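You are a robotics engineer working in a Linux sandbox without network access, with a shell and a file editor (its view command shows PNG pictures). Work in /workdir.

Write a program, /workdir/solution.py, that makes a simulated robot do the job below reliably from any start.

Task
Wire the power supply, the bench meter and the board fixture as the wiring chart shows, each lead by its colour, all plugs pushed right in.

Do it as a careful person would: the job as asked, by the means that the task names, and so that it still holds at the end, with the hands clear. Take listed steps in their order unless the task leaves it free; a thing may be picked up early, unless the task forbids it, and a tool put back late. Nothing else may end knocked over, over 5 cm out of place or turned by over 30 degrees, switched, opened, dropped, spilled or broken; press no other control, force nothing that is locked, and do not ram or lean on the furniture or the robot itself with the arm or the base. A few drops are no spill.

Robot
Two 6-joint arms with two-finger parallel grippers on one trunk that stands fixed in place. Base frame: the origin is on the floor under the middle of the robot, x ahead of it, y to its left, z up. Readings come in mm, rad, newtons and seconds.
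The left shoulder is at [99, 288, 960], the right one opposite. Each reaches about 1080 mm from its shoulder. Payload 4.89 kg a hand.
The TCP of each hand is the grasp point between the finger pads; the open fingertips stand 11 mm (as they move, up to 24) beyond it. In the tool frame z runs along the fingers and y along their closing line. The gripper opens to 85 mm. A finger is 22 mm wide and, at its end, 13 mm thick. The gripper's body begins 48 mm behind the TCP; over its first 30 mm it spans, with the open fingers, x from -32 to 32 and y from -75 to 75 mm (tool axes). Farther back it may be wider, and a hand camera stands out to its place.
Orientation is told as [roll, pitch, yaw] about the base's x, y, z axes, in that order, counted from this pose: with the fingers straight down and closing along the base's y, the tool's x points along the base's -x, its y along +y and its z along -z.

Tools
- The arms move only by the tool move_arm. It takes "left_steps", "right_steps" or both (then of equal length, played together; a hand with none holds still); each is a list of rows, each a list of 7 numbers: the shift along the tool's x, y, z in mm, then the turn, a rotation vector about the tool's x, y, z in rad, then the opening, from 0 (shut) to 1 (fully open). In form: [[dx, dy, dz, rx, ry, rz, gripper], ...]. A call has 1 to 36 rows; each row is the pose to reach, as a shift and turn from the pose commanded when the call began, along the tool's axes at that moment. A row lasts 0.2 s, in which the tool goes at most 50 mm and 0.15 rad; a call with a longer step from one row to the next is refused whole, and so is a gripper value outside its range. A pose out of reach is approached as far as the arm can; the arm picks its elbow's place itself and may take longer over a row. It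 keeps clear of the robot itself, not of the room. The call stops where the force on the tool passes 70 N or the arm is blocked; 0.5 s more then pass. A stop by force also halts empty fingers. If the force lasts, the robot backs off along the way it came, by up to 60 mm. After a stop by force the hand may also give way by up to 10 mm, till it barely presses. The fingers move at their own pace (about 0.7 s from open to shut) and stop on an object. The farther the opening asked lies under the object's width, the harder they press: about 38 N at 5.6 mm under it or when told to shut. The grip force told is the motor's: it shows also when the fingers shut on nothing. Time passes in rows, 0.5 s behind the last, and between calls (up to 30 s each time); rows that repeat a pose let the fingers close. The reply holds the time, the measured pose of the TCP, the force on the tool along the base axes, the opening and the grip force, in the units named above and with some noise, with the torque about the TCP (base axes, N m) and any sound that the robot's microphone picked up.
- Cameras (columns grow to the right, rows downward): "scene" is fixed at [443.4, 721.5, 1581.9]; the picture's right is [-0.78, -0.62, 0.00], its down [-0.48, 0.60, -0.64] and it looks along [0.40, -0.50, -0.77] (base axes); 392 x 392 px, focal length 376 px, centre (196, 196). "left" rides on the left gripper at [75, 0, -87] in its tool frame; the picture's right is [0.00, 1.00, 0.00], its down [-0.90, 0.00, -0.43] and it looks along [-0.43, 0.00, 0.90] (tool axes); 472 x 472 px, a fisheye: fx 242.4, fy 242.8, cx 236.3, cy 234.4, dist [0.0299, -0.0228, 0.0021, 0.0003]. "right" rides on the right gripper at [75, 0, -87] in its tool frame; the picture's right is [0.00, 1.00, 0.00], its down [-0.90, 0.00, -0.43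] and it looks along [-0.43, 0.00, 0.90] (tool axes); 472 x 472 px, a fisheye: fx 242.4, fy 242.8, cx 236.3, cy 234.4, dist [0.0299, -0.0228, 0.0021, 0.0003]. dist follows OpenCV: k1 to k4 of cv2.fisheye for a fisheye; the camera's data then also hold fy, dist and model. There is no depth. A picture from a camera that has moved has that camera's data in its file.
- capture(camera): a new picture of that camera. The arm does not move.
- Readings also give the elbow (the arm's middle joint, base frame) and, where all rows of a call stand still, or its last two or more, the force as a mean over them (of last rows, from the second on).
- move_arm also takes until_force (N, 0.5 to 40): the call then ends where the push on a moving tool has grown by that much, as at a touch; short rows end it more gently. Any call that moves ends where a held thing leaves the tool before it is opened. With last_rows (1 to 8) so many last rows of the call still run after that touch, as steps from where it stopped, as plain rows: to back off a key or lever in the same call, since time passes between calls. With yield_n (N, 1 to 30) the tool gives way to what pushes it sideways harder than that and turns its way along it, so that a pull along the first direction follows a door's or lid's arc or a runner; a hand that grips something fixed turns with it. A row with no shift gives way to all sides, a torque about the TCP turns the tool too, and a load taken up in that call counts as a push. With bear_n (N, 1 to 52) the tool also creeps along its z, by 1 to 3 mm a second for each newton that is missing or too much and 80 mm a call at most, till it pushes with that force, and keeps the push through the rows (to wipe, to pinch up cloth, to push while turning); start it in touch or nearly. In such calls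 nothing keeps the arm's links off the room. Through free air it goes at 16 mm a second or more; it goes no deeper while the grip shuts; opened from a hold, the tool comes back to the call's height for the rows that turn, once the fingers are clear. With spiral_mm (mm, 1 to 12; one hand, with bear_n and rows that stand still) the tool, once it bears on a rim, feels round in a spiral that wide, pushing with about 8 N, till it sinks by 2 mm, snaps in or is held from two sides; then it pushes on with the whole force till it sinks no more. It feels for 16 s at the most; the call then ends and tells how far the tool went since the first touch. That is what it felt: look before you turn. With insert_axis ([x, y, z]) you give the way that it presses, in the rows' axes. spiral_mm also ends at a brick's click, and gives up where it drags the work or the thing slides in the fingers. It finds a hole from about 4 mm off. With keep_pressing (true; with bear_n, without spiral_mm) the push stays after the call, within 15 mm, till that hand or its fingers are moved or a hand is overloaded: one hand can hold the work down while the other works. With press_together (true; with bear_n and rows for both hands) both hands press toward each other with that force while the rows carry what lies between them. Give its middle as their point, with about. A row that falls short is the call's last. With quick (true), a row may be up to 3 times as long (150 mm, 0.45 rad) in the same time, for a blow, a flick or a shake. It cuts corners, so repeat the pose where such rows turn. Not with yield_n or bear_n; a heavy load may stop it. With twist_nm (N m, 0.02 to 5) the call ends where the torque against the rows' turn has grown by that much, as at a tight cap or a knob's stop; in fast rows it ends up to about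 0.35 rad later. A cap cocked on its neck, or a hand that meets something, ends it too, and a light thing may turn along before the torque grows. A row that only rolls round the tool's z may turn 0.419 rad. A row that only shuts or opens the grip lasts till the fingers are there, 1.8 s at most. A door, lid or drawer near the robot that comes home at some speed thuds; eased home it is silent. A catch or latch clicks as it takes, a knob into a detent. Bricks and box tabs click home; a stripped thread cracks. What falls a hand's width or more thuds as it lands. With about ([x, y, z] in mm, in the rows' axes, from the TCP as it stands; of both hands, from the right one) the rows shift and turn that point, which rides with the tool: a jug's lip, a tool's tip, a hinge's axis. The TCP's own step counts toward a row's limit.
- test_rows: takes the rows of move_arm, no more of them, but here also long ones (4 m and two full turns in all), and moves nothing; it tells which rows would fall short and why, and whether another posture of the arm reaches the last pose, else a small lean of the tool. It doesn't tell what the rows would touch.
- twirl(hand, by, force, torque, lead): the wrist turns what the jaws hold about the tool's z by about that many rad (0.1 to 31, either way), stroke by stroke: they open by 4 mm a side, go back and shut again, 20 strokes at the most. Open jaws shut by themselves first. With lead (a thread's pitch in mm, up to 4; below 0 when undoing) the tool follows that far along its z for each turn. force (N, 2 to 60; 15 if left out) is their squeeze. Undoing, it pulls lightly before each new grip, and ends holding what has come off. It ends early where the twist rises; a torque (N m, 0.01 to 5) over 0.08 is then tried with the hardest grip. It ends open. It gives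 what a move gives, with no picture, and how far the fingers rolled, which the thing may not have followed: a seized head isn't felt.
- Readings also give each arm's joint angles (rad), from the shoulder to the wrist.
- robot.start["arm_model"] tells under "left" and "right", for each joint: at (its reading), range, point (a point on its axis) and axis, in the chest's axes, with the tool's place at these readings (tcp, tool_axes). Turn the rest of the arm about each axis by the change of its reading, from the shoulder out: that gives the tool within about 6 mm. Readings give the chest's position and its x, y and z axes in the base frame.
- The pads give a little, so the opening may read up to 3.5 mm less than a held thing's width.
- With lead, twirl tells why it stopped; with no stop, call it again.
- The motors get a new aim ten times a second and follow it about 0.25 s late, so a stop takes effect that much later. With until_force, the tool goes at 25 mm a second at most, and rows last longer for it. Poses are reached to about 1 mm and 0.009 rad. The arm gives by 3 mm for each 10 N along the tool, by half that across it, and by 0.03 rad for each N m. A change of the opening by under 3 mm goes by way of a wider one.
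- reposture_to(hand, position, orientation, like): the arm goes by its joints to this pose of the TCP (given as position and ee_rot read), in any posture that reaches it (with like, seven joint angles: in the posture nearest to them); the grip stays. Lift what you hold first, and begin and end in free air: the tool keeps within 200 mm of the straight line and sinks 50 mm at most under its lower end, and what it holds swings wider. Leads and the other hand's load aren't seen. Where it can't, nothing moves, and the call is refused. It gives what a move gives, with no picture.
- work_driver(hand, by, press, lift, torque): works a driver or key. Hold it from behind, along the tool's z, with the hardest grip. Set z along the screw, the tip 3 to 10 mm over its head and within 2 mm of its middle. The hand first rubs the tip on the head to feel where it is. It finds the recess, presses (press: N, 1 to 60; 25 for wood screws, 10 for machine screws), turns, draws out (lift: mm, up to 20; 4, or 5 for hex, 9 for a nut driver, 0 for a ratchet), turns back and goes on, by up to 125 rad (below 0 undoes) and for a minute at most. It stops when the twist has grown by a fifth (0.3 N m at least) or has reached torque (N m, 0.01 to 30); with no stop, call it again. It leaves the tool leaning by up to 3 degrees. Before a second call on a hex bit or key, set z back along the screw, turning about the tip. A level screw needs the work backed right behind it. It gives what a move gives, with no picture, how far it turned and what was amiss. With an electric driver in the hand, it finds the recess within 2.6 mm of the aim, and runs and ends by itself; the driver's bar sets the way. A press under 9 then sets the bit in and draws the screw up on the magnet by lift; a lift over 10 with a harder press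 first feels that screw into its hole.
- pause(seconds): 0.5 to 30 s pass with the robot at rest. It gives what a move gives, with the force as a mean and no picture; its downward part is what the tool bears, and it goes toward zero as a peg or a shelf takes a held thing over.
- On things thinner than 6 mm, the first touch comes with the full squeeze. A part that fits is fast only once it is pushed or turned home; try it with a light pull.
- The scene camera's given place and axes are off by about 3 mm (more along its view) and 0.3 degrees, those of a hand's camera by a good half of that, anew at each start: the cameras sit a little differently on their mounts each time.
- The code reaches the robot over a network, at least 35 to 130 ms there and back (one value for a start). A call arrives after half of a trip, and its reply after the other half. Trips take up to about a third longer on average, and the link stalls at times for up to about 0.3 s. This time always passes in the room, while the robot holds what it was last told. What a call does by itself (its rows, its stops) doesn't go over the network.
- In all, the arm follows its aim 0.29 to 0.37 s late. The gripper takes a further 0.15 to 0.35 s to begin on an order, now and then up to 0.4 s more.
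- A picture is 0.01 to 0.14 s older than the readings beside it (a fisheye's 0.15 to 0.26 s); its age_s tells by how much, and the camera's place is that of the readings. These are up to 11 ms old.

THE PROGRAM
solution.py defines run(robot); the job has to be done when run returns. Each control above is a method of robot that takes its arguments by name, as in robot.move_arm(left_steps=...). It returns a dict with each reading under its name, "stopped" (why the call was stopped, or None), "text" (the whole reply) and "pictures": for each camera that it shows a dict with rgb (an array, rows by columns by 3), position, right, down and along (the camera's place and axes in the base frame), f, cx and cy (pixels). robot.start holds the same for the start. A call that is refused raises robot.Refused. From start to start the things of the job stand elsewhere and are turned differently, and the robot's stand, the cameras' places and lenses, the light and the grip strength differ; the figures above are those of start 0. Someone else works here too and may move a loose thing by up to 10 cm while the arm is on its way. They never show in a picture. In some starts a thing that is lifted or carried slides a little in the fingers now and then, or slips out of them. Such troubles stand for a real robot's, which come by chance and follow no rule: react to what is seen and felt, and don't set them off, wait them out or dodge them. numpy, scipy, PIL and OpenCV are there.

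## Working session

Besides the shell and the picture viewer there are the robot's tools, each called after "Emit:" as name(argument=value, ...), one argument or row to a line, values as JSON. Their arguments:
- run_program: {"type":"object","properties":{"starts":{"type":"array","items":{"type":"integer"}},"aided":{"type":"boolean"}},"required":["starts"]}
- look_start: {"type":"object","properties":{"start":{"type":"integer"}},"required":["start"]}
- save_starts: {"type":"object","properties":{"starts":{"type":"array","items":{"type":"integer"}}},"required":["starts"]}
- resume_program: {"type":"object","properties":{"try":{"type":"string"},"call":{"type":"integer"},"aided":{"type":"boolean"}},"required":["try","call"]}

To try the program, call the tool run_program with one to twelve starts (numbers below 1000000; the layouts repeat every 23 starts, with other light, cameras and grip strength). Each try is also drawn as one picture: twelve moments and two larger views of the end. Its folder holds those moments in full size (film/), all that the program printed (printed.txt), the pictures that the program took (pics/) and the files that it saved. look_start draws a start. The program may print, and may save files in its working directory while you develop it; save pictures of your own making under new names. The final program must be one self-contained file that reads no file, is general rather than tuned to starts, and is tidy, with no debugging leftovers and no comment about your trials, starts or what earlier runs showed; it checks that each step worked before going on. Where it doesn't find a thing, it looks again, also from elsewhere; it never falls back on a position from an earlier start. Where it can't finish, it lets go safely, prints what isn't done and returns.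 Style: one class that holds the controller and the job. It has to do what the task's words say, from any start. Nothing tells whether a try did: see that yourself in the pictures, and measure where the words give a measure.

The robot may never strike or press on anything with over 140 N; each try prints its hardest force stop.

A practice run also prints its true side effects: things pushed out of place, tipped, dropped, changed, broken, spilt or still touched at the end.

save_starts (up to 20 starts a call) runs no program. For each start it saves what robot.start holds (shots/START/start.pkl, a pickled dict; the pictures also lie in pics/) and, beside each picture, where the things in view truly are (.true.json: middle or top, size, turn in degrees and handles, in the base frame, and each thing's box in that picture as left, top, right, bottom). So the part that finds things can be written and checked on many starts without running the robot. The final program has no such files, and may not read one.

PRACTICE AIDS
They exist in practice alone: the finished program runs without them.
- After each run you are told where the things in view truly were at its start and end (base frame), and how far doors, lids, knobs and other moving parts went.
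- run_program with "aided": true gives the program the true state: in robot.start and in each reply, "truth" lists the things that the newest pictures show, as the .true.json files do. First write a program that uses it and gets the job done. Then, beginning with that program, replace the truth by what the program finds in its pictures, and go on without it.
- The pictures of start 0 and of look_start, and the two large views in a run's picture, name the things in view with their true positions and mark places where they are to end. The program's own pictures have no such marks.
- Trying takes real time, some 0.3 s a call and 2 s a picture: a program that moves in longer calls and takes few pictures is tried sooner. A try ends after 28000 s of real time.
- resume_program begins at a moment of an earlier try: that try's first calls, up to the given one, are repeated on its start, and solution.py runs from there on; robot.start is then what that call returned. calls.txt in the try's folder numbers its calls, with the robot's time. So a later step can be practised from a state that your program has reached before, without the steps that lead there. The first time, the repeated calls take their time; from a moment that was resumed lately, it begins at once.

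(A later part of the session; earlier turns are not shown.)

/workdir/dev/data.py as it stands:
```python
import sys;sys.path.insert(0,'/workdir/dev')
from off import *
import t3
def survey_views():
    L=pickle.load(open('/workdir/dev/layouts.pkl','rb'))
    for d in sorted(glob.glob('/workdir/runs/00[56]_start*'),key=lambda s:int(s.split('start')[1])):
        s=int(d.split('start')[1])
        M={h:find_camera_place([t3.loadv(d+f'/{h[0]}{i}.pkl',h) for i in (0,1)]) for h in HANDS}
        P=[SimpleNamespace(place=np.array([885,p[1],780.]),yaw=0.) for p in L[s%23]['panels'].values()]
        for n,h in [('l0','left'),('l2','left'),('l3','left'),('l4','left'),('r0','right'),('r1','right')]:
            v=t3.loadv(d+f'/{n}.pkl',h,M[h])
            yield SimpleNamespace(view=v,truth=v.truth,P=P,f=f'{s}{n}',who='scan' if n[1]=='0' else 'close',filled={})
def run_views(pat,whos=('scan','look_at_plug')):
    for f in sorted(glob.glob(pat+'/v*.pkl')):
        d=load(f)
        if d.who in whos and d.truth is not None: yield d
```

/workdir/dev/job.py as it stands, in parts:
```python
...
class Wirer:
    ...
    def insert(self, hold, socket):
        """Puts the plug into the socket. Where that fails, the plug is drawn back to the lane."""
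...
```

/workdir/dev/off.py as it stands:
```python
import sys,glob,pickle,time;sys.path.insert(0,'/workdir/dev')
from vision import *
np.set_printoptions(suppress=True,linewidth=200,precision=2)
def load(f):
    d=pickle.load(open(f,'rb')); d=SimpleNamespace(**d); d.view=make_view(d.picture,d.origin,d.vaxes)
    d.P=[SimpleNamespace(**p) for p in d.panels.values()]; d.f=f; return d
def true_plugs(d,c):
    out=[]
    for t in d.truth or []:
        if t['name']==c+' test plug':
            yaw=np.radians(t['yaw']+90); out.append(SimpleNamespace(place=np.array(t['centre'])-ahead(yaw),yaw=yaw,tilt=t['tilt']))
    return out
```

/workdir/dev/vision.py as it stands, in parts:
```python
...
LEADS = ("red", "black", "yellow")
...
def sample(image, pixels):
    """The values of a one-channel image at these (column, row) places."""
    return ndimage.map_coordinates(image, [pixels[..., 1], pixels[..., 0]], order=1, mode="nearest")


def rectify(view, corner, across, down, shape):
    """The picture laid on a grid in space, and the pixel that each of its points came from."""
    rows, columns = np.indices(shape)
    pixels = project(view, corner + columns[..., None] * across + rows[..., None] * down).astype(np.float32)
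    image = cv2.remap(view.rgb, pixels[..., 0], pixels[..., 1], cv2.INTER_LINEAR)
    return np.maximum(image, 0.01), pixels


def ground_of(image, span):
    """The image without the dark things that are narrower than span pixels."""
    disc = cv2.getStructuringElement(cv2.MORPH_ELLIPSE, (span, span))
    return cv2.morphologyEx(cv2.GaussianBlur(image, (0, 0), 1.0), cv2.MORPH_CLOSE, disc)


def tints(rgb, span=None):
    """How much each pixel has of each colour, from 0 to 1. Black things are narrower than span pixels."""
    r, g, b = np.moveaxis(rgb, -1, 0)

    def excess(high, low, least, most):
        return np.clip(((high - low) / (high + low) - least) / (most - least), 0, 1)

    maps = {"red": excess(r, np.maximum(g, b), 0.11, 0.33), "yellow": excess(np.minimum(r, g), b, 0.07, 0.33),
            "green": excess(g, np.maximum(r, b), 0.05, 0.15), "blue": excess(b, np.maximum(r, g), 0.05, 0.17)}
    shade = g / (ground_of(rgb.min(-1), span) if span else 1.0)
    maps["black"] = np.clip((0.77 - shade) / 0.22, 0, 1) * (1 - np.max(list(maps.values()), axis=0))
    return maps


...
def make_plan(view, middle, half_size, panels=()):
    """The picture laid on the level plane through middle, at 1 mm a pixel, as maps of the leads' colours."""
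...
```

View /tmp/m.png

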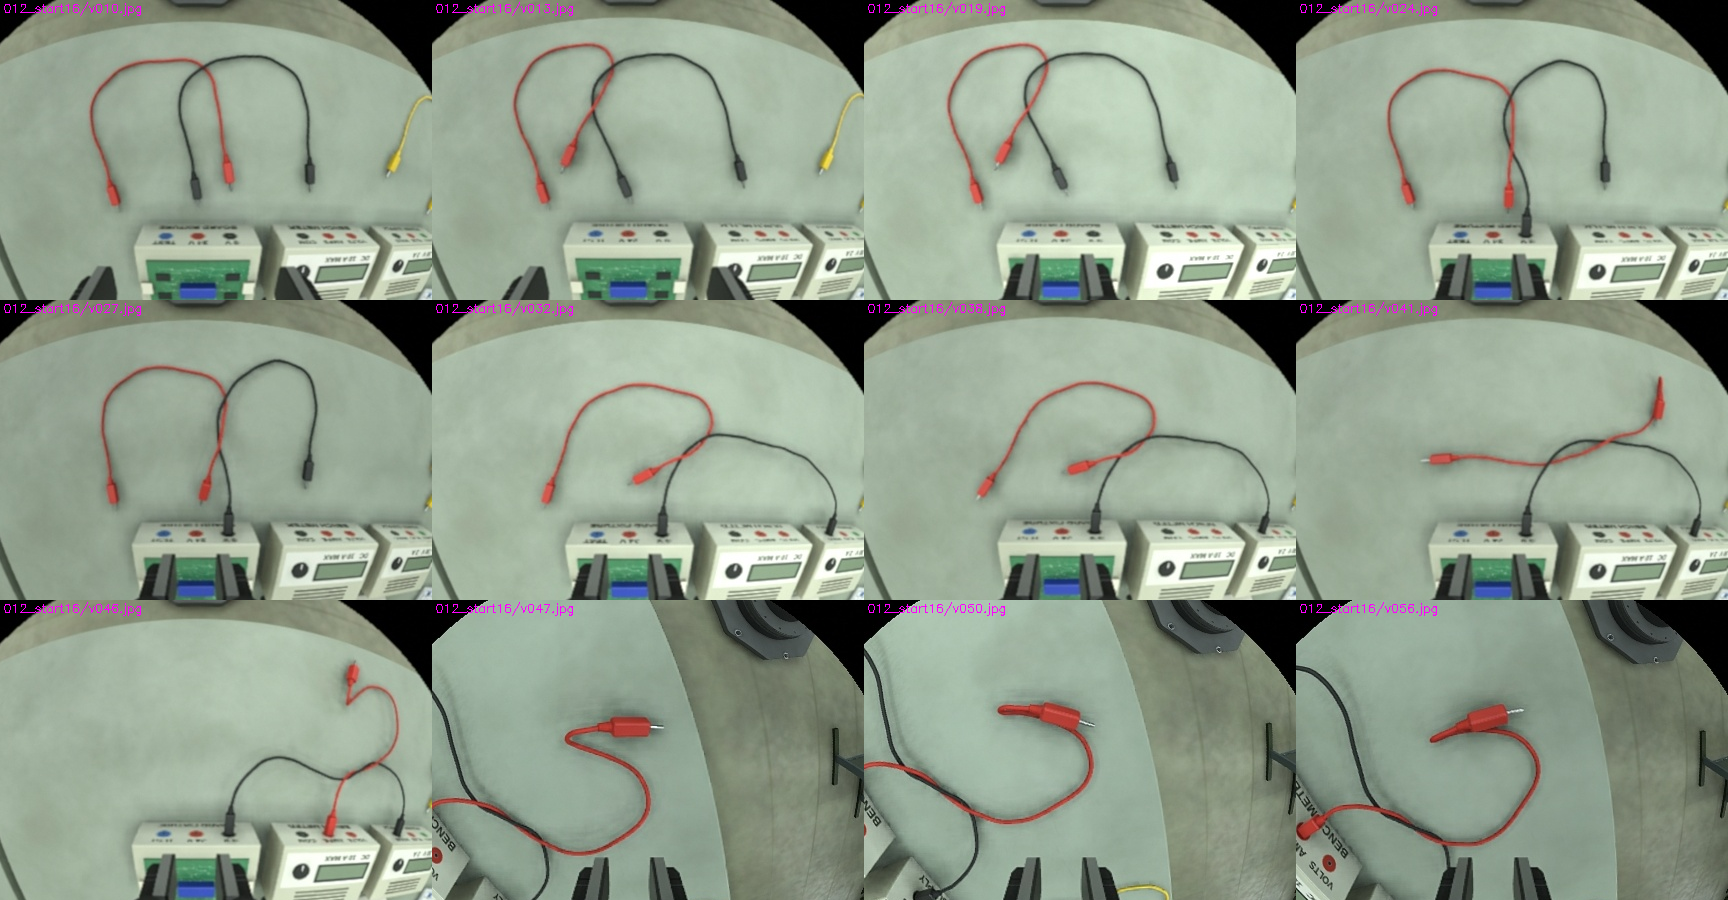

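```bash
cd /workdir && cat > dev/t7.py <<'EOF'
import sys;sys.path.insert(0,'/workdir/dev')
from data import *
V={}
for d in survey_views():
    if d.who=='scan': V.setdefault(int(d.f[:-2])%23,{})[d.f[-2]]=d
ims=[]
for k in sorted(V):
    im=0
    a=[rectify(V[k][h].view,np.array([560,620,743.]),np.array([0,-1.5,0]),np.array([1.5,0,0]),(230,620))[0] for h in 'lr']
    y=620-1.5*np.arange(620)
    mid=(V[k]['l'].view.origin[1]+V[k]['r'].view.origin[1])/2
    im=np.where((y>mid+60)[None,:,None],a[0],a[1])[::-1]
    im=np.ascontiguousarray(np.clip(im*190,0,255).astype(np.uint8)[:,:,::-1])
    cv2.putText(im,str(k),(3,220),0,.6,(255,0,255),2); ims.append(im)
ims.append(ims[0]*0)
cv2.imwrite('/tmp/m.png',np.vstack([np.hstack(ims[r:r+3]) for r in range(0,24,3)]))
EOF
python3 dev/t7.py
```

```text
(no output)
```

View /tmp/m.png

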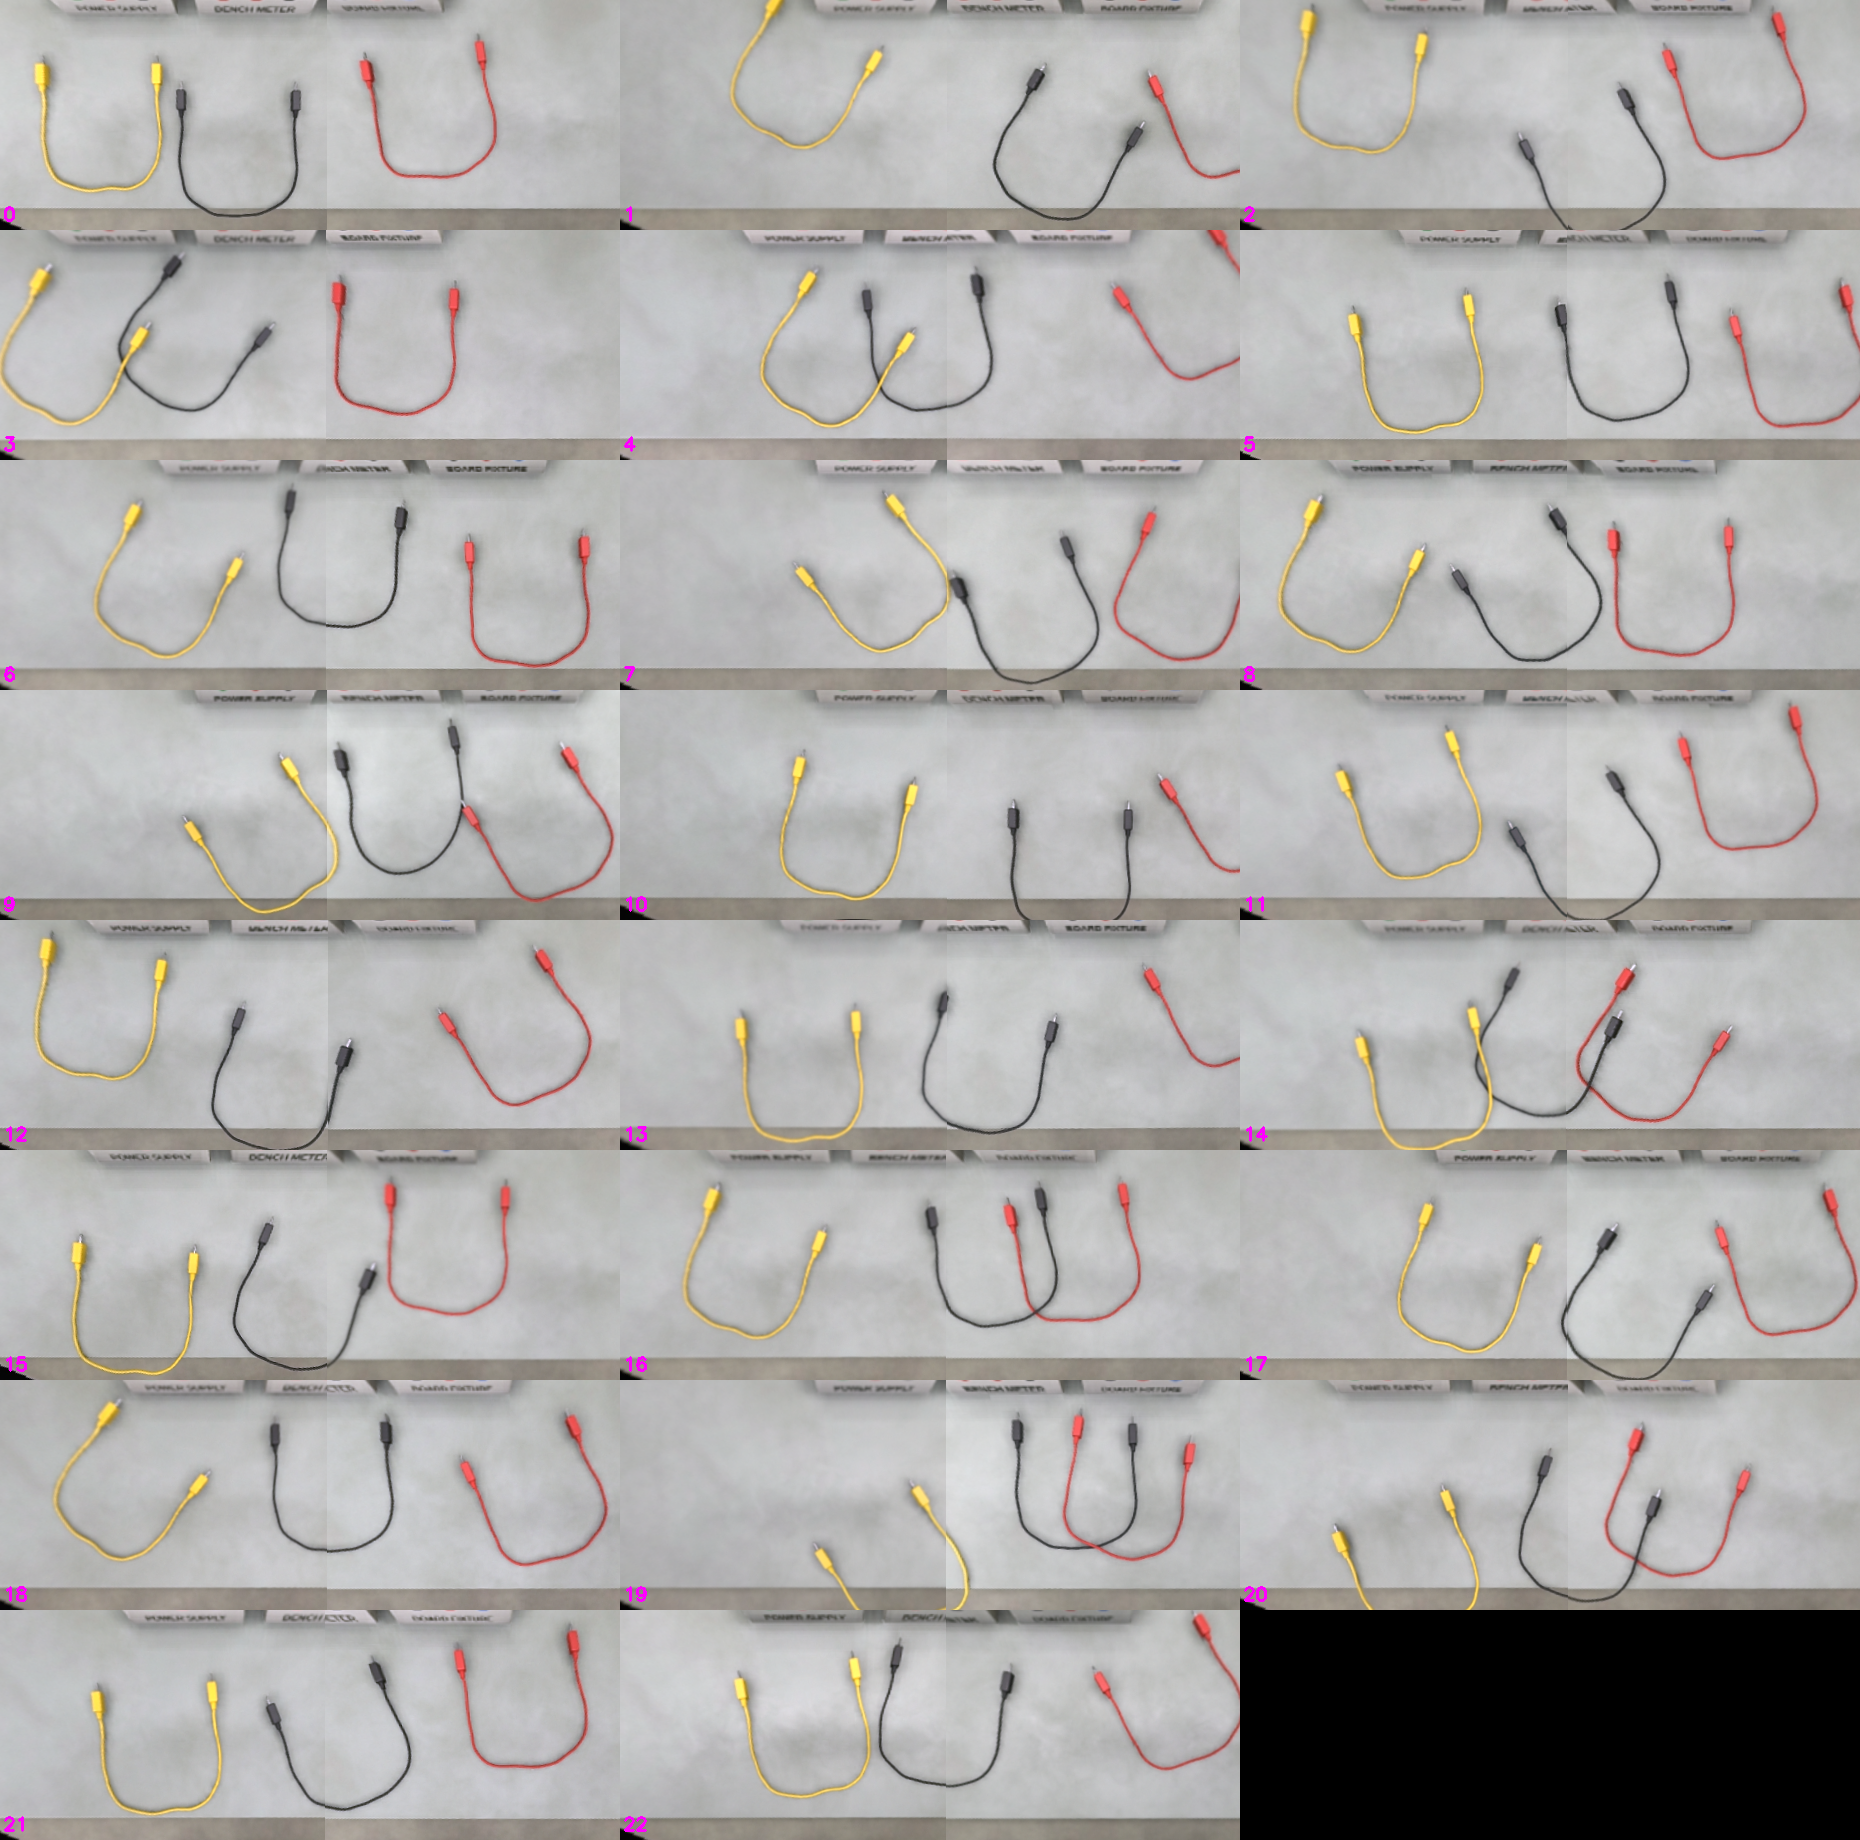

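```bash
cd /workdir && ls shots | head -3; python3 - <<'EOF'
import pickle
s=pickle.load(open('/workdir/shots/0/start.pkl','rb'))
for h in ('left','right'):
    m=s['arm_model'][h]; print(h,{k:m[k] for k in ('at','range')})
EOF
python3 dev/sumlog.py runs/012_start19 runs/012_start14 runs/012_start3 | cut -c1-200; grep " scan \[" runs/012_start19/log.txt | cut -c1-250
```

```text
0
1
10
== runs/012_start19
27s survey -> True 34s red 832/-67 -9° s0.99 > park 831/-250: v011 R g13.2
74s yel 729/171 32° s0.99 > park 730/331: v014 L g13.2
112s bla 821/-148 2° s1.00 > boa0: v017 R g13.2 o2
157s bla 826/23 -4° s0.99 > pow2: v022 L g13.1 o-0
210s red 780/-190 -16° s1.00 > park 690/81: v027 R g13.5
251s red 773/-207 -34° s1.00 > ben1: v030 R g12.4 o2
304s red 696/100 10° s0.97 > pow1: v035 L g13.2 o0
356s yel 733/303 37° s0.98 > park 704/-49: v040 L g13.0
404s yel 603/280 69° s0.94 > ben2: v043 L g13.2 o0
460s yel 720/-72 -2° s0.99 > boa1: v048 R g13.0 o0 o1 o0 o2 o0 o0 o0
== runs/012_start14
31s survey -> True 38s red 815/42 -32° s0.96 > park 815/-150: v011 R g13.1
75s yel 758/270 17° s0.92 > park 758/430: v014 L e12 g13.3 f
115s bla 816/215 -21° s0.93 > pow2: v017 L g13.2 spiral[14.1, -1.4, 3.9] o0
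164s bla 746/2 -47° s0.81 > boa0: v022 L e36 FAIL g3.6
195s bla 725/23 -50° s0.81 > boa0: v025 L e36 g13.0 v026 OFF[-16.1, -0.4, 0.8] t89 {245.2 [ touch: [-0.4, -2.2, 5.6]] [[-10.7, 3.4, 2.6]]} o15 oNone
270s bla 856/-17 -31° s0.99 > boa0: v033 R20 g13.2 o1
316s red 721/-105 -47° s1.00 > park 690/180: v038 R g13.1
360s red 681/149 -50° s1.00 > park 705/250: v041 L g13.0
398s red 743/-45 -82° s1.00 > ben1: v044 L g13.0 o2
451s red 685/225 -10° s1.00 > pow1: v049 L g12.9 o0
501s yel 783/402 33° s0.96 > park 705/50: v054 L g13.1
548s yel 700/387 55° s0.97 > ben2: v057 L g13.2 o0
604s yel 719/26 -7° s0.99 > boa1: v062 L g12.9 o1 o0 o2 o1 o0 o2 o0
== runs/012_start3
28s survey -> True 35s red 807/107 -2° s0.98 > park 807/-50: v011 L g13.4
76s yel 744/407 -32° s0.98 > park 744/529: v014 L e12 g13.2
117s bla 742/227 -38° s0.94 > boa0: v017 L g13.3 o-0
169s bla 845/349 24° s0.98 > pow2: v022 L g13.3 o0
219s red 782/-9 -14° s1.00 > park 689/289: v027 L g12.9
266s red 761/-10 -37° s1.00 > ben1: v030 L g12.9 o0
321s red 696/306 16° s1.00 > pow1: v035 L g12.6 o0
372s yel 749/528 4° s0.91 > park 705/149: v040 L g13.3
419s yel 762/461 41° s0.99 > ben2: v043 L g13.1 o0
472s yel 715/134 2° s0.97 > boa1: v048 L g13.0 o0 o0 o-0 o0 o0 o-0 o-0
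34s scan [[<red [832. -67.] -9 s0.99> <red [ 792. -233.] -8 s0.99>] [<black [ 821. -148.] 2 s1.00> <black [825.  23.] -0 s0.94>] [<yellow [729. 171.] 32 s0.99> <yellow [636. 315.] 34 s0.99>]]
74s scan [[<red [ 779. -189.] -17 s1.00> <red [ 792. -235.] 20 s0.99>] [<black [ 821. -147.] 2 s1.00> <black [825.  23.] -1 s0.95>] [<yellow [729. 171.] 32 s0.99> <yellow [636. 315.] 34 s0.99>]]
112s scan [[<red [ 779. -190.] -16 s1.00> <red [ 792. -236.] 20 s0.99>] [<black [ 821. -148.] 2 s1.00> <black [825.  24.] -1 s0.96>] [<yellow [636. 311.] -3 s1.00> <yellow [733. 302.] 37 s0.97>]]
157s scan [[<red [ 779. -190.] -16 s1.00> <red [ 791. -235.] 19 s0.98>] [<black [826.  23.] -4 s0.99>] [<yellow [636. 311.] -3 s1.00> <yellow [733. 302.] 37 s0.98>]]
210s scan [[<red [ 780. -190.] -16 s1.00> <red [ 793. -236.] 20 s0.98>] [] [<yellow [637. 311.] -2 s0.99> <yellow [733. 302.] 38 s0.96>]]
251s scan [[<red [ 773. -207.] -34 s1.00> <red [692.  84.] 22 s0.98>] [] [<yellow [637. 311.] -2 s1.00> <yellow [734. 303.] 37 s0.96>]]
304s scan [[<red [696. 100.] 10 s0.97>] [] [<yellow [637. 312.] -2 s1.00> <yellow [734. 303.] 37 s0.98>]]
356s scan [[] [] [<yellow [637. 311.] -2 s1.00> <yellow [733. 303.] 37 s0.98>]]
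404s scan [[] [] [<yellow [706. -48.] -9 s0.99> <yellow [603. 280.] 69 s0.94>]]
460s scan [[] [] [<yellow [720. -72.] -2 s0.99>]]Traceback (most recent call last):
  File "<stdin>", line 4, in <module>
KeyError: 'arm_model'
```

```bash
cd /workdir && python3 - <<'EOF'
import pickle,glob
s=pickle.load(open('/workdir/shots/0/start.pkl','rb')); print(s.keys())
for f in glob.glob('runs/00*/*.pkl'):
    try:
        d=pickle.load(open(f,'rb'))
        if isinstance(d,dict) and ('arm_model' in d or 'range' in str(d.keys())): print(f); print(d['arm_model']); break
    except Exception as e: pass
EOF
grep -rl "range" runs/00[1-4]*/printed.txt | head -2 | xargs -I{} sh -c 'grep -h range {} | cut -c1-1500 | head -3'
```

```text
dict_keys(['stopped', 'text', 'clock', 'left_position', 'left_ee_rot', 'left_wrist_force', 'left_torque', 'left_finger_gap', 'left_grasp_force', 'left_joint angles', 'left_elbow', 'right_position', 'right_ee_rot', 'right_wrist_force', 'right_torque', 'right_finger_gap', 'right_grasp_force', 'right_joint angles', 'right_elbow', 'chest position', 'chest axes', 'pictures'])
{'left': {'at': [-0.28903, -0.27943, 0.0, 2.12302, 1.84359, 1.5708, -0.28938], 'range': [[-2.96706, 2.96706], [-1.65806, 1.95477], [0.0, 0.0], [0.03491, 2.86234], [-1.15192, 4.76475], [-2.96706, 2.96706], [-3.05433, 3.05433]], 'point': [[60.0, 420.0, 0.0], [99.3, 287.7, 0.0], [99.3, 287.7, 0.0], [-50.4, 379.9, 408.5], [311.5, 487.5, 302.9], [347.7, 365.7, 302.9], [443.5, 394.2, 202.9]], 'axis': [[0.0, 0.0, -1.0], [-0.285, 0.9585, 0.0], [0.0, 0.0, 0.0], [-0.285, 0.9585, 0.0], [0.285, -0.9585, 0.0], [0.9585, 0.285, 0.0], [0.0, 0.0, 1.0]], 'slides': [False, False, False, False, False, False, False], 'tcp': [443.5, 394.2, 60.9], 'tool_axes': [[-1.0, 0.0004, 0.0], [0.0004, 1.0, 0.0], [0.0, 0.0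, -1.0]]}, 'right': {'at': [0.33877, 0.18204, 0.0, 1.47777, 1.65981, 1.5708, 0.33912], 'range': [[-2.96706, 2.96706], [-1.65806, 1.95477], [0.0, 0.0], [0.03491, 2.86234], [-1.15192, 4.76475], [-2.96706, 2.96706], [-3.05433, 3.05433]], 'point': [[60.0, -420.0, 0.0], [14.1, -289.8, 0.0], [14.1, -289.8, 0.0], [130.2, -387.8, 418.0], [498.5, -258.1, 383.2], [456.3, -138.3, 383.2], [550.6, -105.0, 283.2]], 'axis': [[0.0, 0.0, 1.0], [-0.3324, 0.9432, 0.0], [0.0, 0.0, 0.0], [-0.3324, 0.9432, 0.0], [0.3324, -0.9432, 0.0], [-0.9432, -0.3324, 0.0], [0.0, 0.0, -1.0]], 'slides': [False, False, False, False, False, False, False], 'tcp': [550.6, -105.0, 141.1], 'tool_axes': [[-1.0, 0.0004, 0.0], [0.0004, 1.0, 0.0], [0.0, 0.0, -1.0]]}}
```

```bash
cd /workdir && cat > dev/t8.py <<'EOF'
import sys;sys.path.insert(0,'/workdir/dev')
from data import *
def crossings(plan,R=9):
    disc = cv2.getStructuringElement(cv2.MORPH_ELLIPSE, (R, R))
    near = {c: cv2.dilate((cv2.GaussianBlur(plan.maps[c], (0, 0), 1) > 0.55).astype(np.uint8), disc) for c in LEADS}
    out=[]
    for a, b in itertools.combinations(LEADS, 2):
        _, _, stats, middles = cv2.connectedComponentsWithStats(near[a] & near[b])
        for s,m in zip(stats[1:],middles[1:]):
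            if s[4]>25: out.append(f"{a[0]}{b[0]} {(plan.corner[:2]+m).round()} n{s[4]} {float(sample(plan.maps[a],m[None])[0]):.2f}/{float(sample(plan.maps[b],m[None])[0]):.2f}")
    return out
def views():
    for d in survey_views():
        if d.who=='scan': yield d
    for r in sorted(glob.glob('/workdir/runs/01[012]_*')):
        for d in itertools.islice(run_views(r,('scan',)),2): yield d
for d in views():
    o=d.view.origin
    plan=make_plan(d.view,np.array([760,o[1],746.5]),(220,330),d.P)
    c=crossings(plan)
    if c: print(d.f[-20:],f'eye{o[1]:.0f}',c)
EOF
python3 dev/t8.py
```

```text
23l0 eye271 ['rb [774.  71.] n82 0.19/0.74', 'rb [809.  74.] n62 0.30/0.67']
23r0 eye-131 ['rb [768.  59.] n105 0.21/0.78', 'rb [798.  59.] n104 0.30/0.69']
24r0 eye-130 ['rb [ 827. -336.] n91 0.26/0.74']
25l0 eye269 ['rb [797. -23.] n493 1.00/0.00']
26l0 eye270 ['rb [743. -53.] n39 0.50/0.50', 'rb [795. 116.] n137 0.63/0.37', 'by [693. 433.] n120 0.50/0.50', 'by [710. 435.] n100 0.41/0.59']
26r0 eye-128 ['rb [773. 106.] n105 0.31/0.69']
27l0 eye271 ['by [665. 230.] n88 0.55/0.45', 'by [682. 231.] n144 0.70/0.30']
27r0 eye-129 ['by [745. 181.] n61 0.49/0.33']
28r0 eye-129 ['rb [ 785. -285.] n126 0.19/0.79', 'rb [ 817. -279.] n47 0.26/0.66']
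29r0 eye-127 ['rb [ 757. -247.] n66 0.40/0.59']
30r0 eye-132 ['rb [ 740. -319.] n233 0.77/0.23', 'by [718. 123.] n110 0.38/0.50']
31l0 eye271 ['rb [771.  61.] n205 0.92/0.08']
31r0 eye-131 ['rb [775.  49.] n154 0.46/0.52']
32l0 eye272 ['by [591. 166.] n33 0.49/0.06', 'by [586. 192.] n29 0.38/0.00']
32r0 eye-131 ['rb [ 793. -228.] n70 0.28/0.69', 'rb [ 593. -186.] n58 0.22/0.76', 'rb [721. -75.] n179 0.95/0.05']
33r0 eye-130 ['rb [ 832. -343.] n162 0.84/0.16', 'rb [ 738. -204.] n51 0.32/0.65', 'by [759. 176.] n57 0.52/0.35']
34l0 eye269 ['rb [803. -40.] n449 1.00/0.00']
35l0 eye270 ['rb [751. -39.] n229 1.00/0.00']
36r0 eye-132 ['rb [ 876. -329.] n91 0.22/0.74']
37l0 eye271 ['rb [811.  52.] n255 0.64/0.35', 'rb [654. 100.] n189 0.74/0.26', 'by [638. 241.] n81 0.51/0.49', 'by [657. 251.] n148 0.81/0.16', 'by [728. 260.] n147 0.97/0.00', 'by [700. 262.] n123 0.71/0.29']
37r0 eye-129 ['rb [655.  94.] n211 0.45/0.55', 'by [821. 199.] n33 0.43/0.57']
38l0 eye269 ['rb [853.  33.] n87 0.49/0.51', 'rb [818.  38.] n112 0.11/0.79']
39l0 eye271 ['rb [663.   2.] n188 0.72/0.28', 'rb [785.  35.] n135 0.19/0.76', 'rb [800.  41.] n68 0.35/0.65', 'rb [812.  43.] n54 0.38/0.61']
39r0 eye-129 ['rb [661.  -4.] n179 0.36/0.64', 'rb [799.  24.] n120 0.31/0.68']
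40r0 eye-131 ['rb [ 807. -263.] n105 0.11/0.78', 'by [760. 171.] n62 0.50/0.45']
42l0 eye271 ['rb [821. -54.] n139 0.56/0.44', 'rb [698. -40.] n79 0.58/0.42']
42r0 eye-129 ['rb [ 655. -100.] n106 0.49/0.51', 'rb [656. -81.] n140 0.22/0.78', 'by [713. 153.] n86 0.63/0.33']
43l0 eye269 ['rb [637.  28.] n121 0.97/0.03', 'rb [798.  35.] n115 0.19/0.76', 'by [655. 455.] n184 0.20/0.70', 'by [678. 470.] n45 0.51/0.22']
43r0 eye-131 ['rb [817.  15.] n198 1.00/0.00', 'rb [634.  25.] n183 0.43/0.57']
44r0 eye-129 ['rb [ 835. -234.] n79 0.23/0.73']
45r0 eye-127 ['rb [ 860. -253.] n87 0.29/0.70']
/010_start0/v010.pkl eye39 ['rb [806. -97.] n74 0.24/0.68']
/010_start1/v012.pkl eye-164 ['rb [ 842. -331.] n269 0.81/0.19']
011_start10/v009.pkl eye239 ['by [763. 187.] n57 0.28/0.41']
/011_start4/v009.pkl eye339 ['by [665. 230.] n70 0.34/0.66', 'by [680. 233.] n118 0.36/0.64']
/011_start4/v010.pkl eye-57 ['by [671. 226.] n90 0.35/0.65', 'by [686. 231.] n94 0.31/0.69']
/011_start5/v016.pkl eye-109 ['rb [ 755. -294.] n81 0.29/0.69', 'rb [ 793. -283.] n443 1.00/0.00', 'rb [ 632. -281.] n75 0.20/0.75']
/011_start7/v010.pkl eye-161 ['rb [ 743. -322.] n287 0.83/0.17', 'by [718. 120.] n135 0.41/0.56']
012_start14/v009.pkl eye338 ['rb [810.  53.] n336 0.90/0.10', 'rb [656. 102.] n190 0.71/0.29', 'by [640. 242.] n78 0.46/0.54', 'by [659. 252.] n162 0.85/0.12', 'by [588. 261.] n143 0.33/0.45', 'by [733. 260.] n149 0.58/0.14', 'by [703. 263.] n127 0.69/0.26', 'by [587. 280.] n173 0.66/0.14']
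012_start14/v010.pkl eye-58 ['rb [657.  97.] n187 0.11/0.89', 'by [722. 258.] n115 0.63/0.37', 'by [692. 264.] n73 0.63/0.37']
012_start16/v010.pkl eye-12 ['rb [ 664. -119.] n80 0.29/0.67', 'rb [ 656. -104.] n81 0.31/0.69', 'rb [654. -93.] n50 0.27/0.66', 'rb [661.  -3.] n171 0.40/0.60', 'by [777. 312.] n52 0.43/0.36']
012_start19/v009.pkl eye241 ['rb [816. -57.] n510 0.69/0.31', 'rb [761. -49.] n194 0.59/0.41', 'rb [707. -41.] n331 0.88/0.12', 'by [740. 183.] n52 0.59/0.29', 'by [651. 321.] n58 0.55/0.41']
012_start19/v010.pkl eye-162 ['rb [ 779. -225.] n177 0.81/0.19', 'rb [ 642. -167.] n105 0.29/0.66', 'rb [656. -88.] n334 1.00/0.00']
012_start20/v009.pkl eye389 ['by [588. 274.] n50 0.46/0.23']
012_start20/v010.pkl eye-9 ['rb [ 753. -128.] n244 0.50/0.50', 'rb [636.  25.] n164 0.35/0.65']
/012_start3/v009.pkl eye437 ['rb [748. 116.] n158 0.48/0.52', 'by [692. 433.] n89 0.70/0.30', 'by [706. 435.] n96 0.47/0.53']
/012_start3/v010.pkl eye39 ['rb [781. -57.] n114 0.25/0.73']
/012_start6/v010.pkl eye-113 ['rb [ 768. -249.] n326 0.92/0.08', 'rb [ 620. -239.] n60 0.40/0.59', 'rb [ 608. -221.] n161 0.49/0.50', 'rb [ 600. -197.] n118 0.33/0.67']
/012_start8/v009.pkl eye390 ['rb [722.  62.] n128 0.45/0.55', 'rb [779.  66.] n296 0.85/0.15']
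/012_start8/v010.pkl eye-6 ['rb [ 772. -108.] n137 0.18/0.82']
```

```bash
cd /workdir && cat > dev/t9.py <<'EOF'
import sys;sys.path.insert(0,'/workdir/dev')
from data import *
X={3:(700,434),4:(675,231),14:(656,98),16:(662,0),19:(656,-88),20:(636,26)}
def views():
    for d in survey_views():
        if d.who=='scan': d.k=int(d.f[:-2])%23; yield d
    for r in sorted(glob.glob('/workdir/runs/01[012]_*')):
        for d in itertools.islice(run_views(r,('scan',)),2): d.k=int(r.split('start')[1])%23; yield d
ims=[]
for d in views():
    if d.k not in X: continue
    o=d.view.origin; c=np.array([*X[d.k],746.5])
    if abs(c[1]-o[1])>340: continue
    plan=make_plan(d.view,c,(35,35),d.P)
    im,_=rectify(d.view,plan.corner,np.array([1.,0,0]),np.array([0,1.,0]),(70,70))
    a=[np.clip(im*190,0,255),np.repeat(np.clip(im[...,:1]*190,0,255),3,2),np.dstack([plan.maps[k]*255 for k in('red','yellow','black')])]
    a=cv2.resize(np.vstack(a).astype(np.uint8)[:,:,::-1],None,fx=2.6,fy=2.6,interpolation=cv2.INTER_NEAREST)
    cv2.putText(a,f'{d.k} dy{c[1]-o[1]:.0f}',(3,12),0,.45,(255,0,255),1); ims.append(a)
while len(ims)%9: ims.append(ims[0]*0)
cv2.imwrite('/tmp/m.png',np.vstack([np.hstack(ims[r:r+9]) for r in range(0,len(ims),9)]))
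EOF
python3 dev/t9.py
```

```text
(no output)
```

View /tmp/m.png

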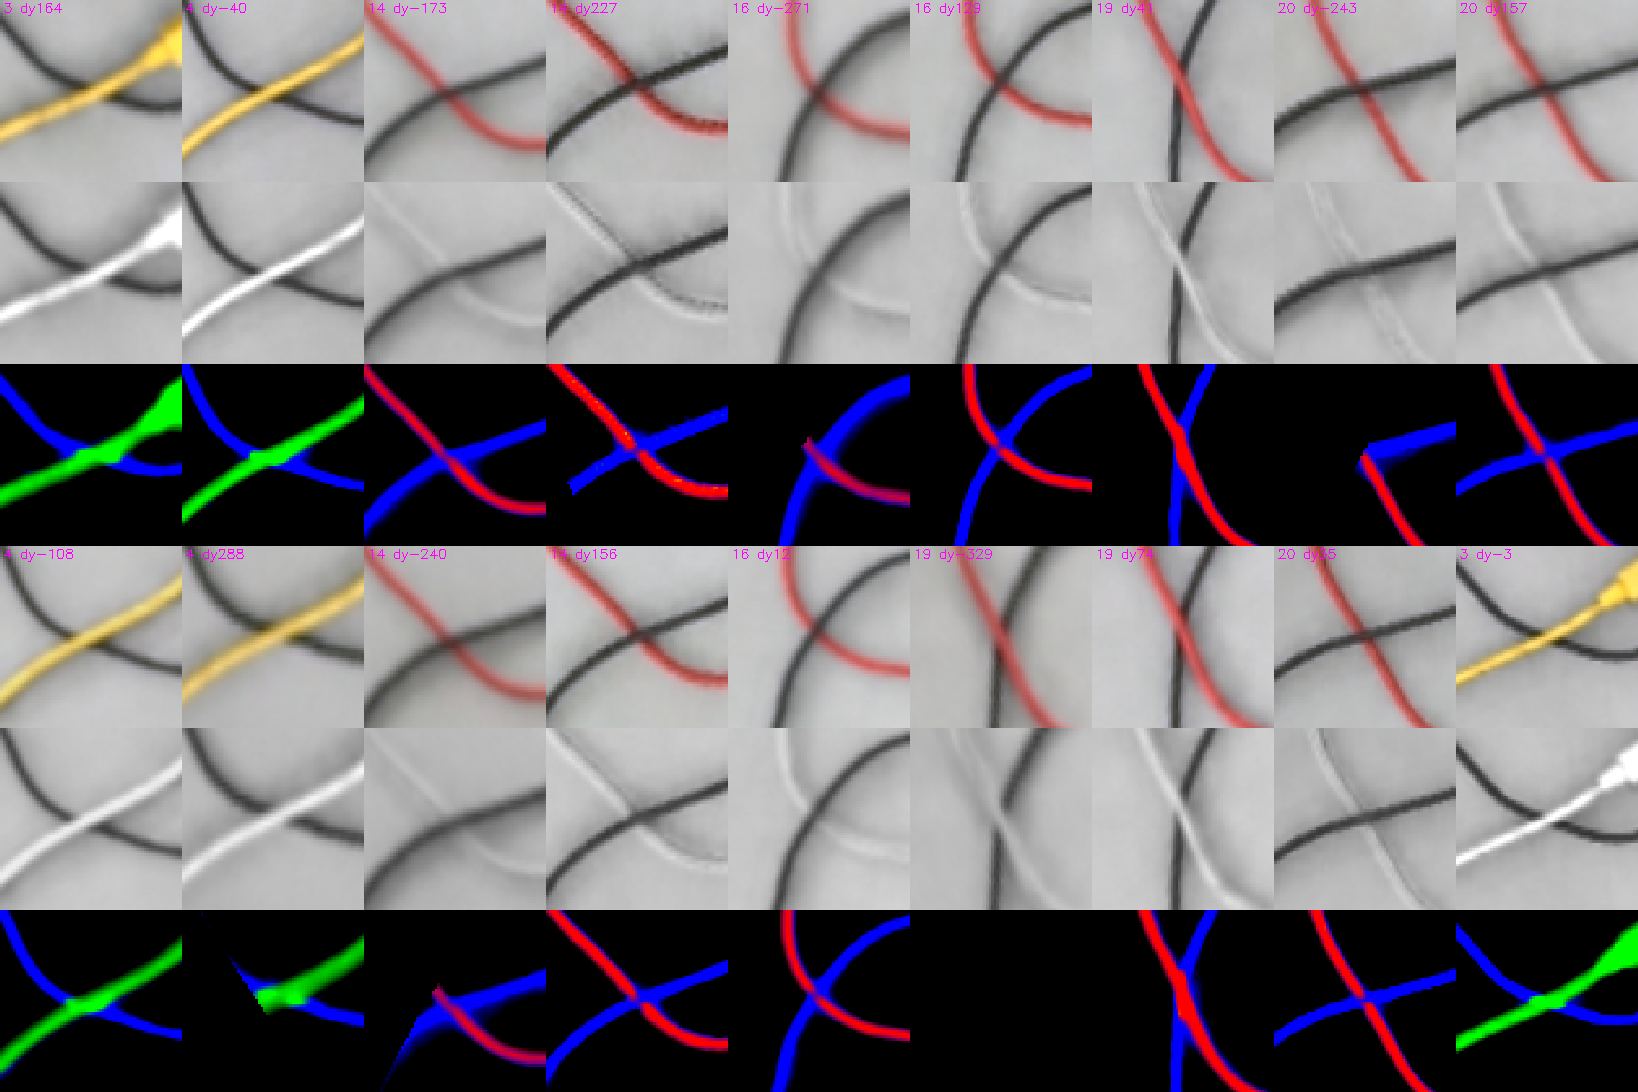

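```bash
cd /workdir && cp dev/vision.py dev/vision_old.py && cp dev/job.py dev/job_old.py && (time python3 dev/t5.py s 'runs/01[012]_start[0-9]' 'runs/01[012]_start1[0349]' > /tmp/a.txt) 2>&1 | grep real; cat /tmp/a.txt | cut -c1-150
sed -i 's|    shade = g / (ground_of(rgb.min(-1), span) if span else 1.0)|    shade = np.maximum(r, g) / (ground_of(rgb.min(-1), span) if span else 1.0)|' dev/vision.py
python3 dev/t5.py s 'runs/01[012]_start[0-9]' 'runs/01[012]_start1[0349]' | cut -c1-150
```

```text
real	3m21.147s
1 red 245 mean [-0.96 -0.35 -0.51] sd [0.8  0.95 1.08] score [0.68 0.85 0.98]
1 black 223 mean [-0.9   0.12 -0.11] sd [0.87 1.04 0.92] score [0.72 0.81 0.94]
1 yellow 312 mean [-0.7   0.15  0.58] sd [0.8  0.82 0.98] score [0.63 0.78 0.93]
0 red 107 mean [-0.54 -0.08 -0.27] sd [0.76 0.87 0.84] score [0.75 0.94 1.  ]
0 black 122 mean [-0.57  0.23  0.05] sd [0.8  0.84 1.01] score [0.52 0.67 0.82]
0 yellow 138 mean [-0.3   0.15  0.14] sd [0.7  0.78 0.78] score [0.88 0.95 1.  ]
35l2 black [756. 262. 746.] weak 0.52 yawerr 2 dy -69 1
167 false
0.64 uns/012_start14/v024.pkl black [753. 315.] -94
0.64 runs/011_start5/v028.pkl red [ 706. -150.] 82
0.61 runs/012_start6/v014.pkl black [825. 188.] -9
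0.59 uns/012_start14/v033.pkl red [ 724. -119.] 78
0.57 runs/011_start7/v032.pkl yellow [669. 244.] -98
0.55 runs/011_start2/v021.pkl black [863.  -9.] -1
0.55 runs/012_start8/v021.pkl black [863.  39.] -1
0.54 runs/011_start7/v018.pkl black [ 862. -111.] -1
0.53 uns/012_start14/v033.pkl black [784.  37.] -28
0.52 runs/012_start6/v021.pkl black [862. -58.] -3
0.52 35r0 black [ 666. -418.] 154
0.52 uns/011_start13/v017.pkl black [863. 237.] 4
0.50 uns/011_start10/v010.pkl black [ 585. -127.] -86
0.49 uns/012_start19/v021.pkl black [ 863. -110.] 2
1 red 245 mean [-0.96 -0.35 -0.51] sd [0.8  0.95 1.08] score [0.68 0.85 0.98]
1 black 223 mean [-0.91  0.12 -0.11] sd [0.86 1.05 0.92] score [0.72 0.82 0.94]
1 yellow 312 mean [-0.7   0.15  0.58] sd [0.8  0.82 0.98] score [0.63 0.78 0.93]
0 red 107 mean [-0.54 -0.08 -0.27] sd [0.76 0.87 0.84] score [0.75 0.94 1.  ]
0 black 122 mean [-0.58  0.23  0.04] sd [0.8  0.84 1.01] score [0.52 0.68 0.82]
0 yellow 138 mean [-0.3   0.15  0.14] sd [0.7  0.78 0.78] score [0.88 0.95 1.  ]
35l2 black [756. 262. 746.] weak 0.52 yawerr 2 dy -69 1
156 false
0.64 uns/012_start14/v024.pkl black [753. 315.] -94
0.64 runs/011_start5/v028.pkl red [ 706. -150.] 82
0.61 runs/012_start6/v014.pkl black [825. 188.] -9
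0.59 uns/012_start14/v033.pkl red [ 724. -119.] 78
0.57 runs/011_start7/v032.pkl yellow [669. 244.] -98
0.55 runs/011_start2/v021.pkl black [863.  -9.] -1
0.55 runs/012_start8/v021.pkl black [863.  39.] -1
0.54 runs/011_start7/v018.pkl black [ 862. -111.] -1
0.52 runs/012_start6/v021.pkl black [862. -59.] -3
0.52 35r0 black [ 666. -418.] 155
0.51 uns/011_start13/v017.pkl black [863. 236.] 4
0.50 uns/012_start19/v021.pkl black [ 863. -110.] 2
0.49 39r0 black [ 672. -416.] 155
0.49 27r0 black [ 712. -465.] -160
```

```bash
cd /workdir && nproc && sed -i 's/(0, 0), 1) > 0.55).astype(np.uint8), disc) for c in LEADS}/(0, 0), 1) > 0.55).astype(np.uint8), disc) for c in LEADS}/' dev/t8.py && cat > dev/t8.py <<'EOF'
import sys;sys.path.insert(0,'/workdir/dev')
from data import *
def crossings(plan):
    disc = cv2.getStructuringElement(cv2.MORPH_ELLIPSE, (13, 13))
    masks = {c: (cv2.GaussianBlur(plan.maps[c], (0, 0), 0.7) > 0.5).astype(np.uint8) for c in LEADS}
    out=[]
    for dark, pale in itertools.combinations(('black','red','yellow'), 2):
        m = masks[dark] if dark!='black' else (cv2.GaussianBlur(plan.dark, (0, 0), 0.7) > 0.5).astype(np.uint8)
        _, pieces, stats, _ = cv2.connectedComponentsWithStats(m)
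        pieces[stats[pieces,4]<150]=0
        n, zones, zs, mids = cv2.connectedComponentsWithStats(cv2.dilate((pieces>0).astype(np.uint8),disc) & cv2.dilate(masks[pale],disc))
        for z in range(1,n):
            k=len(set(pieces[zones==z])-{0})
            if k: out.append(f"{pale if k>1 else dark}>{dark if k>1 else pale} {(plan.corner[:2]+mids[z]).round()} n{zs[z,4]}")
    return out
def views():
    for d in survey_views():
        if d.who=='scan': d.k=int(d.f[:-2])%23; yield d
    for r in sorted(glob.glob('/workdir/runs/01[012]_*')):
        for d in itertools.islice(run_views(r,('scan',)),2): d.k=int(r.split('start')[1])%23; yield d
R=[]
for d in views():
    o=d.view.origin
    plan=make_plan(d.view,np.array([760,o[1],746.5]),(220,330),d.P)
    im,_=rectify(d.view,plan.corner,np.array([1.,0,0]),np.array([0,1.,0]),plan.seen.shape); im[plan.seen==0]=1
    plan.dark=np.clip((0.77-im[...,:2].max(-1)/ground_of(im.min(-1),41))/0.22,0,1)
    c=crossings(plan)
    if c: R.append((d.k,d.f[-20:],f'eye{o[1]:.0f}',c))
for r in sorted(R): print(*r)
EOF
python3 dev/t8.py
```

```text
2
3 /012_start3/v009.pkl eye437 ['yellow>black [700. 434.] n396']
3 26l0 eye270 ['yellow>black [701. 434.] n449']
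4 /011_start4/v009.pkl eye339 ['yellow>black [673. 232.] n401']
4 /011_start4/v010.pkl eye-57 ['black>yellow [685. 230.] n229']
4 27l0 eye271 ['yellow>black [675. 231.] n451']
6 29r0 eye-127 ['black>yellow [824. 179.] n121', 'black>yellow [698. 193.] n242', 'black>yellow [722. 196.] n209']
7 /011_start7/v010.pkl eye-161 ['black>yellow [716. 120.] n307']
7 30r0 eye-132 ['black>yellow [716. 123.] n256']
9 32r0 eye-131 ['black>red [722. -75.] n291']
12 35r0 eye-132 ['black>yellow [ 690. -407.] n134']
14 012_start14/v009.pkl eye338 ['black>red [655. 101.] n291', 'yellow>black [670. 254.] n823', 'black>yellow [588. 261.] n273', 'black>yellow [732. 260.] n332']
14 012_start14/v010.pkl eye-58 ['black>red [657.  97.] n310', 'black>yellow [720. 257.] n438']
14 37l0 eye271 ['black>red [654.  99.] n277', 'yellow>black [685. 255.] n1156']
14 37r0 eye-129 ['black>red [655.  95.] n345', 'black>yellow [ 738. -454.] n1216', 'black>yellow [ 816. -454.] n124', 'black>yellow [ 851. -454.] n458', 'black>yellow [ 935. -454.] n133']
16 012_start16/v010.pkl eye-12 ['black>red [661.  -3.] n277']
16 39l0 eye271 ['black>red [662.   1.] n285']
16 39r0 eye-129 ['black>red [661.  -4.] n285']
19 012_start19/v010.pkl eye-162 ['red>black [656. -89.] n556']
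19 42r0 eye-129 ['red>black [655. -89.] n513']
20 012_start20/v010.pkl eye-9 ['black>red [635.  25.] n282']
20 43l0 eye269 ['black>red [636.  27.] n213']
20 43r0 eye-131 ['black>red [634.  25.] n289', 'black>yellow [ 689. -407.] n121', 'black>yellow [ 718. -407.] n222']
21 44r0 eye-129 ['black>yellow [ 702. -454.] n120']
```

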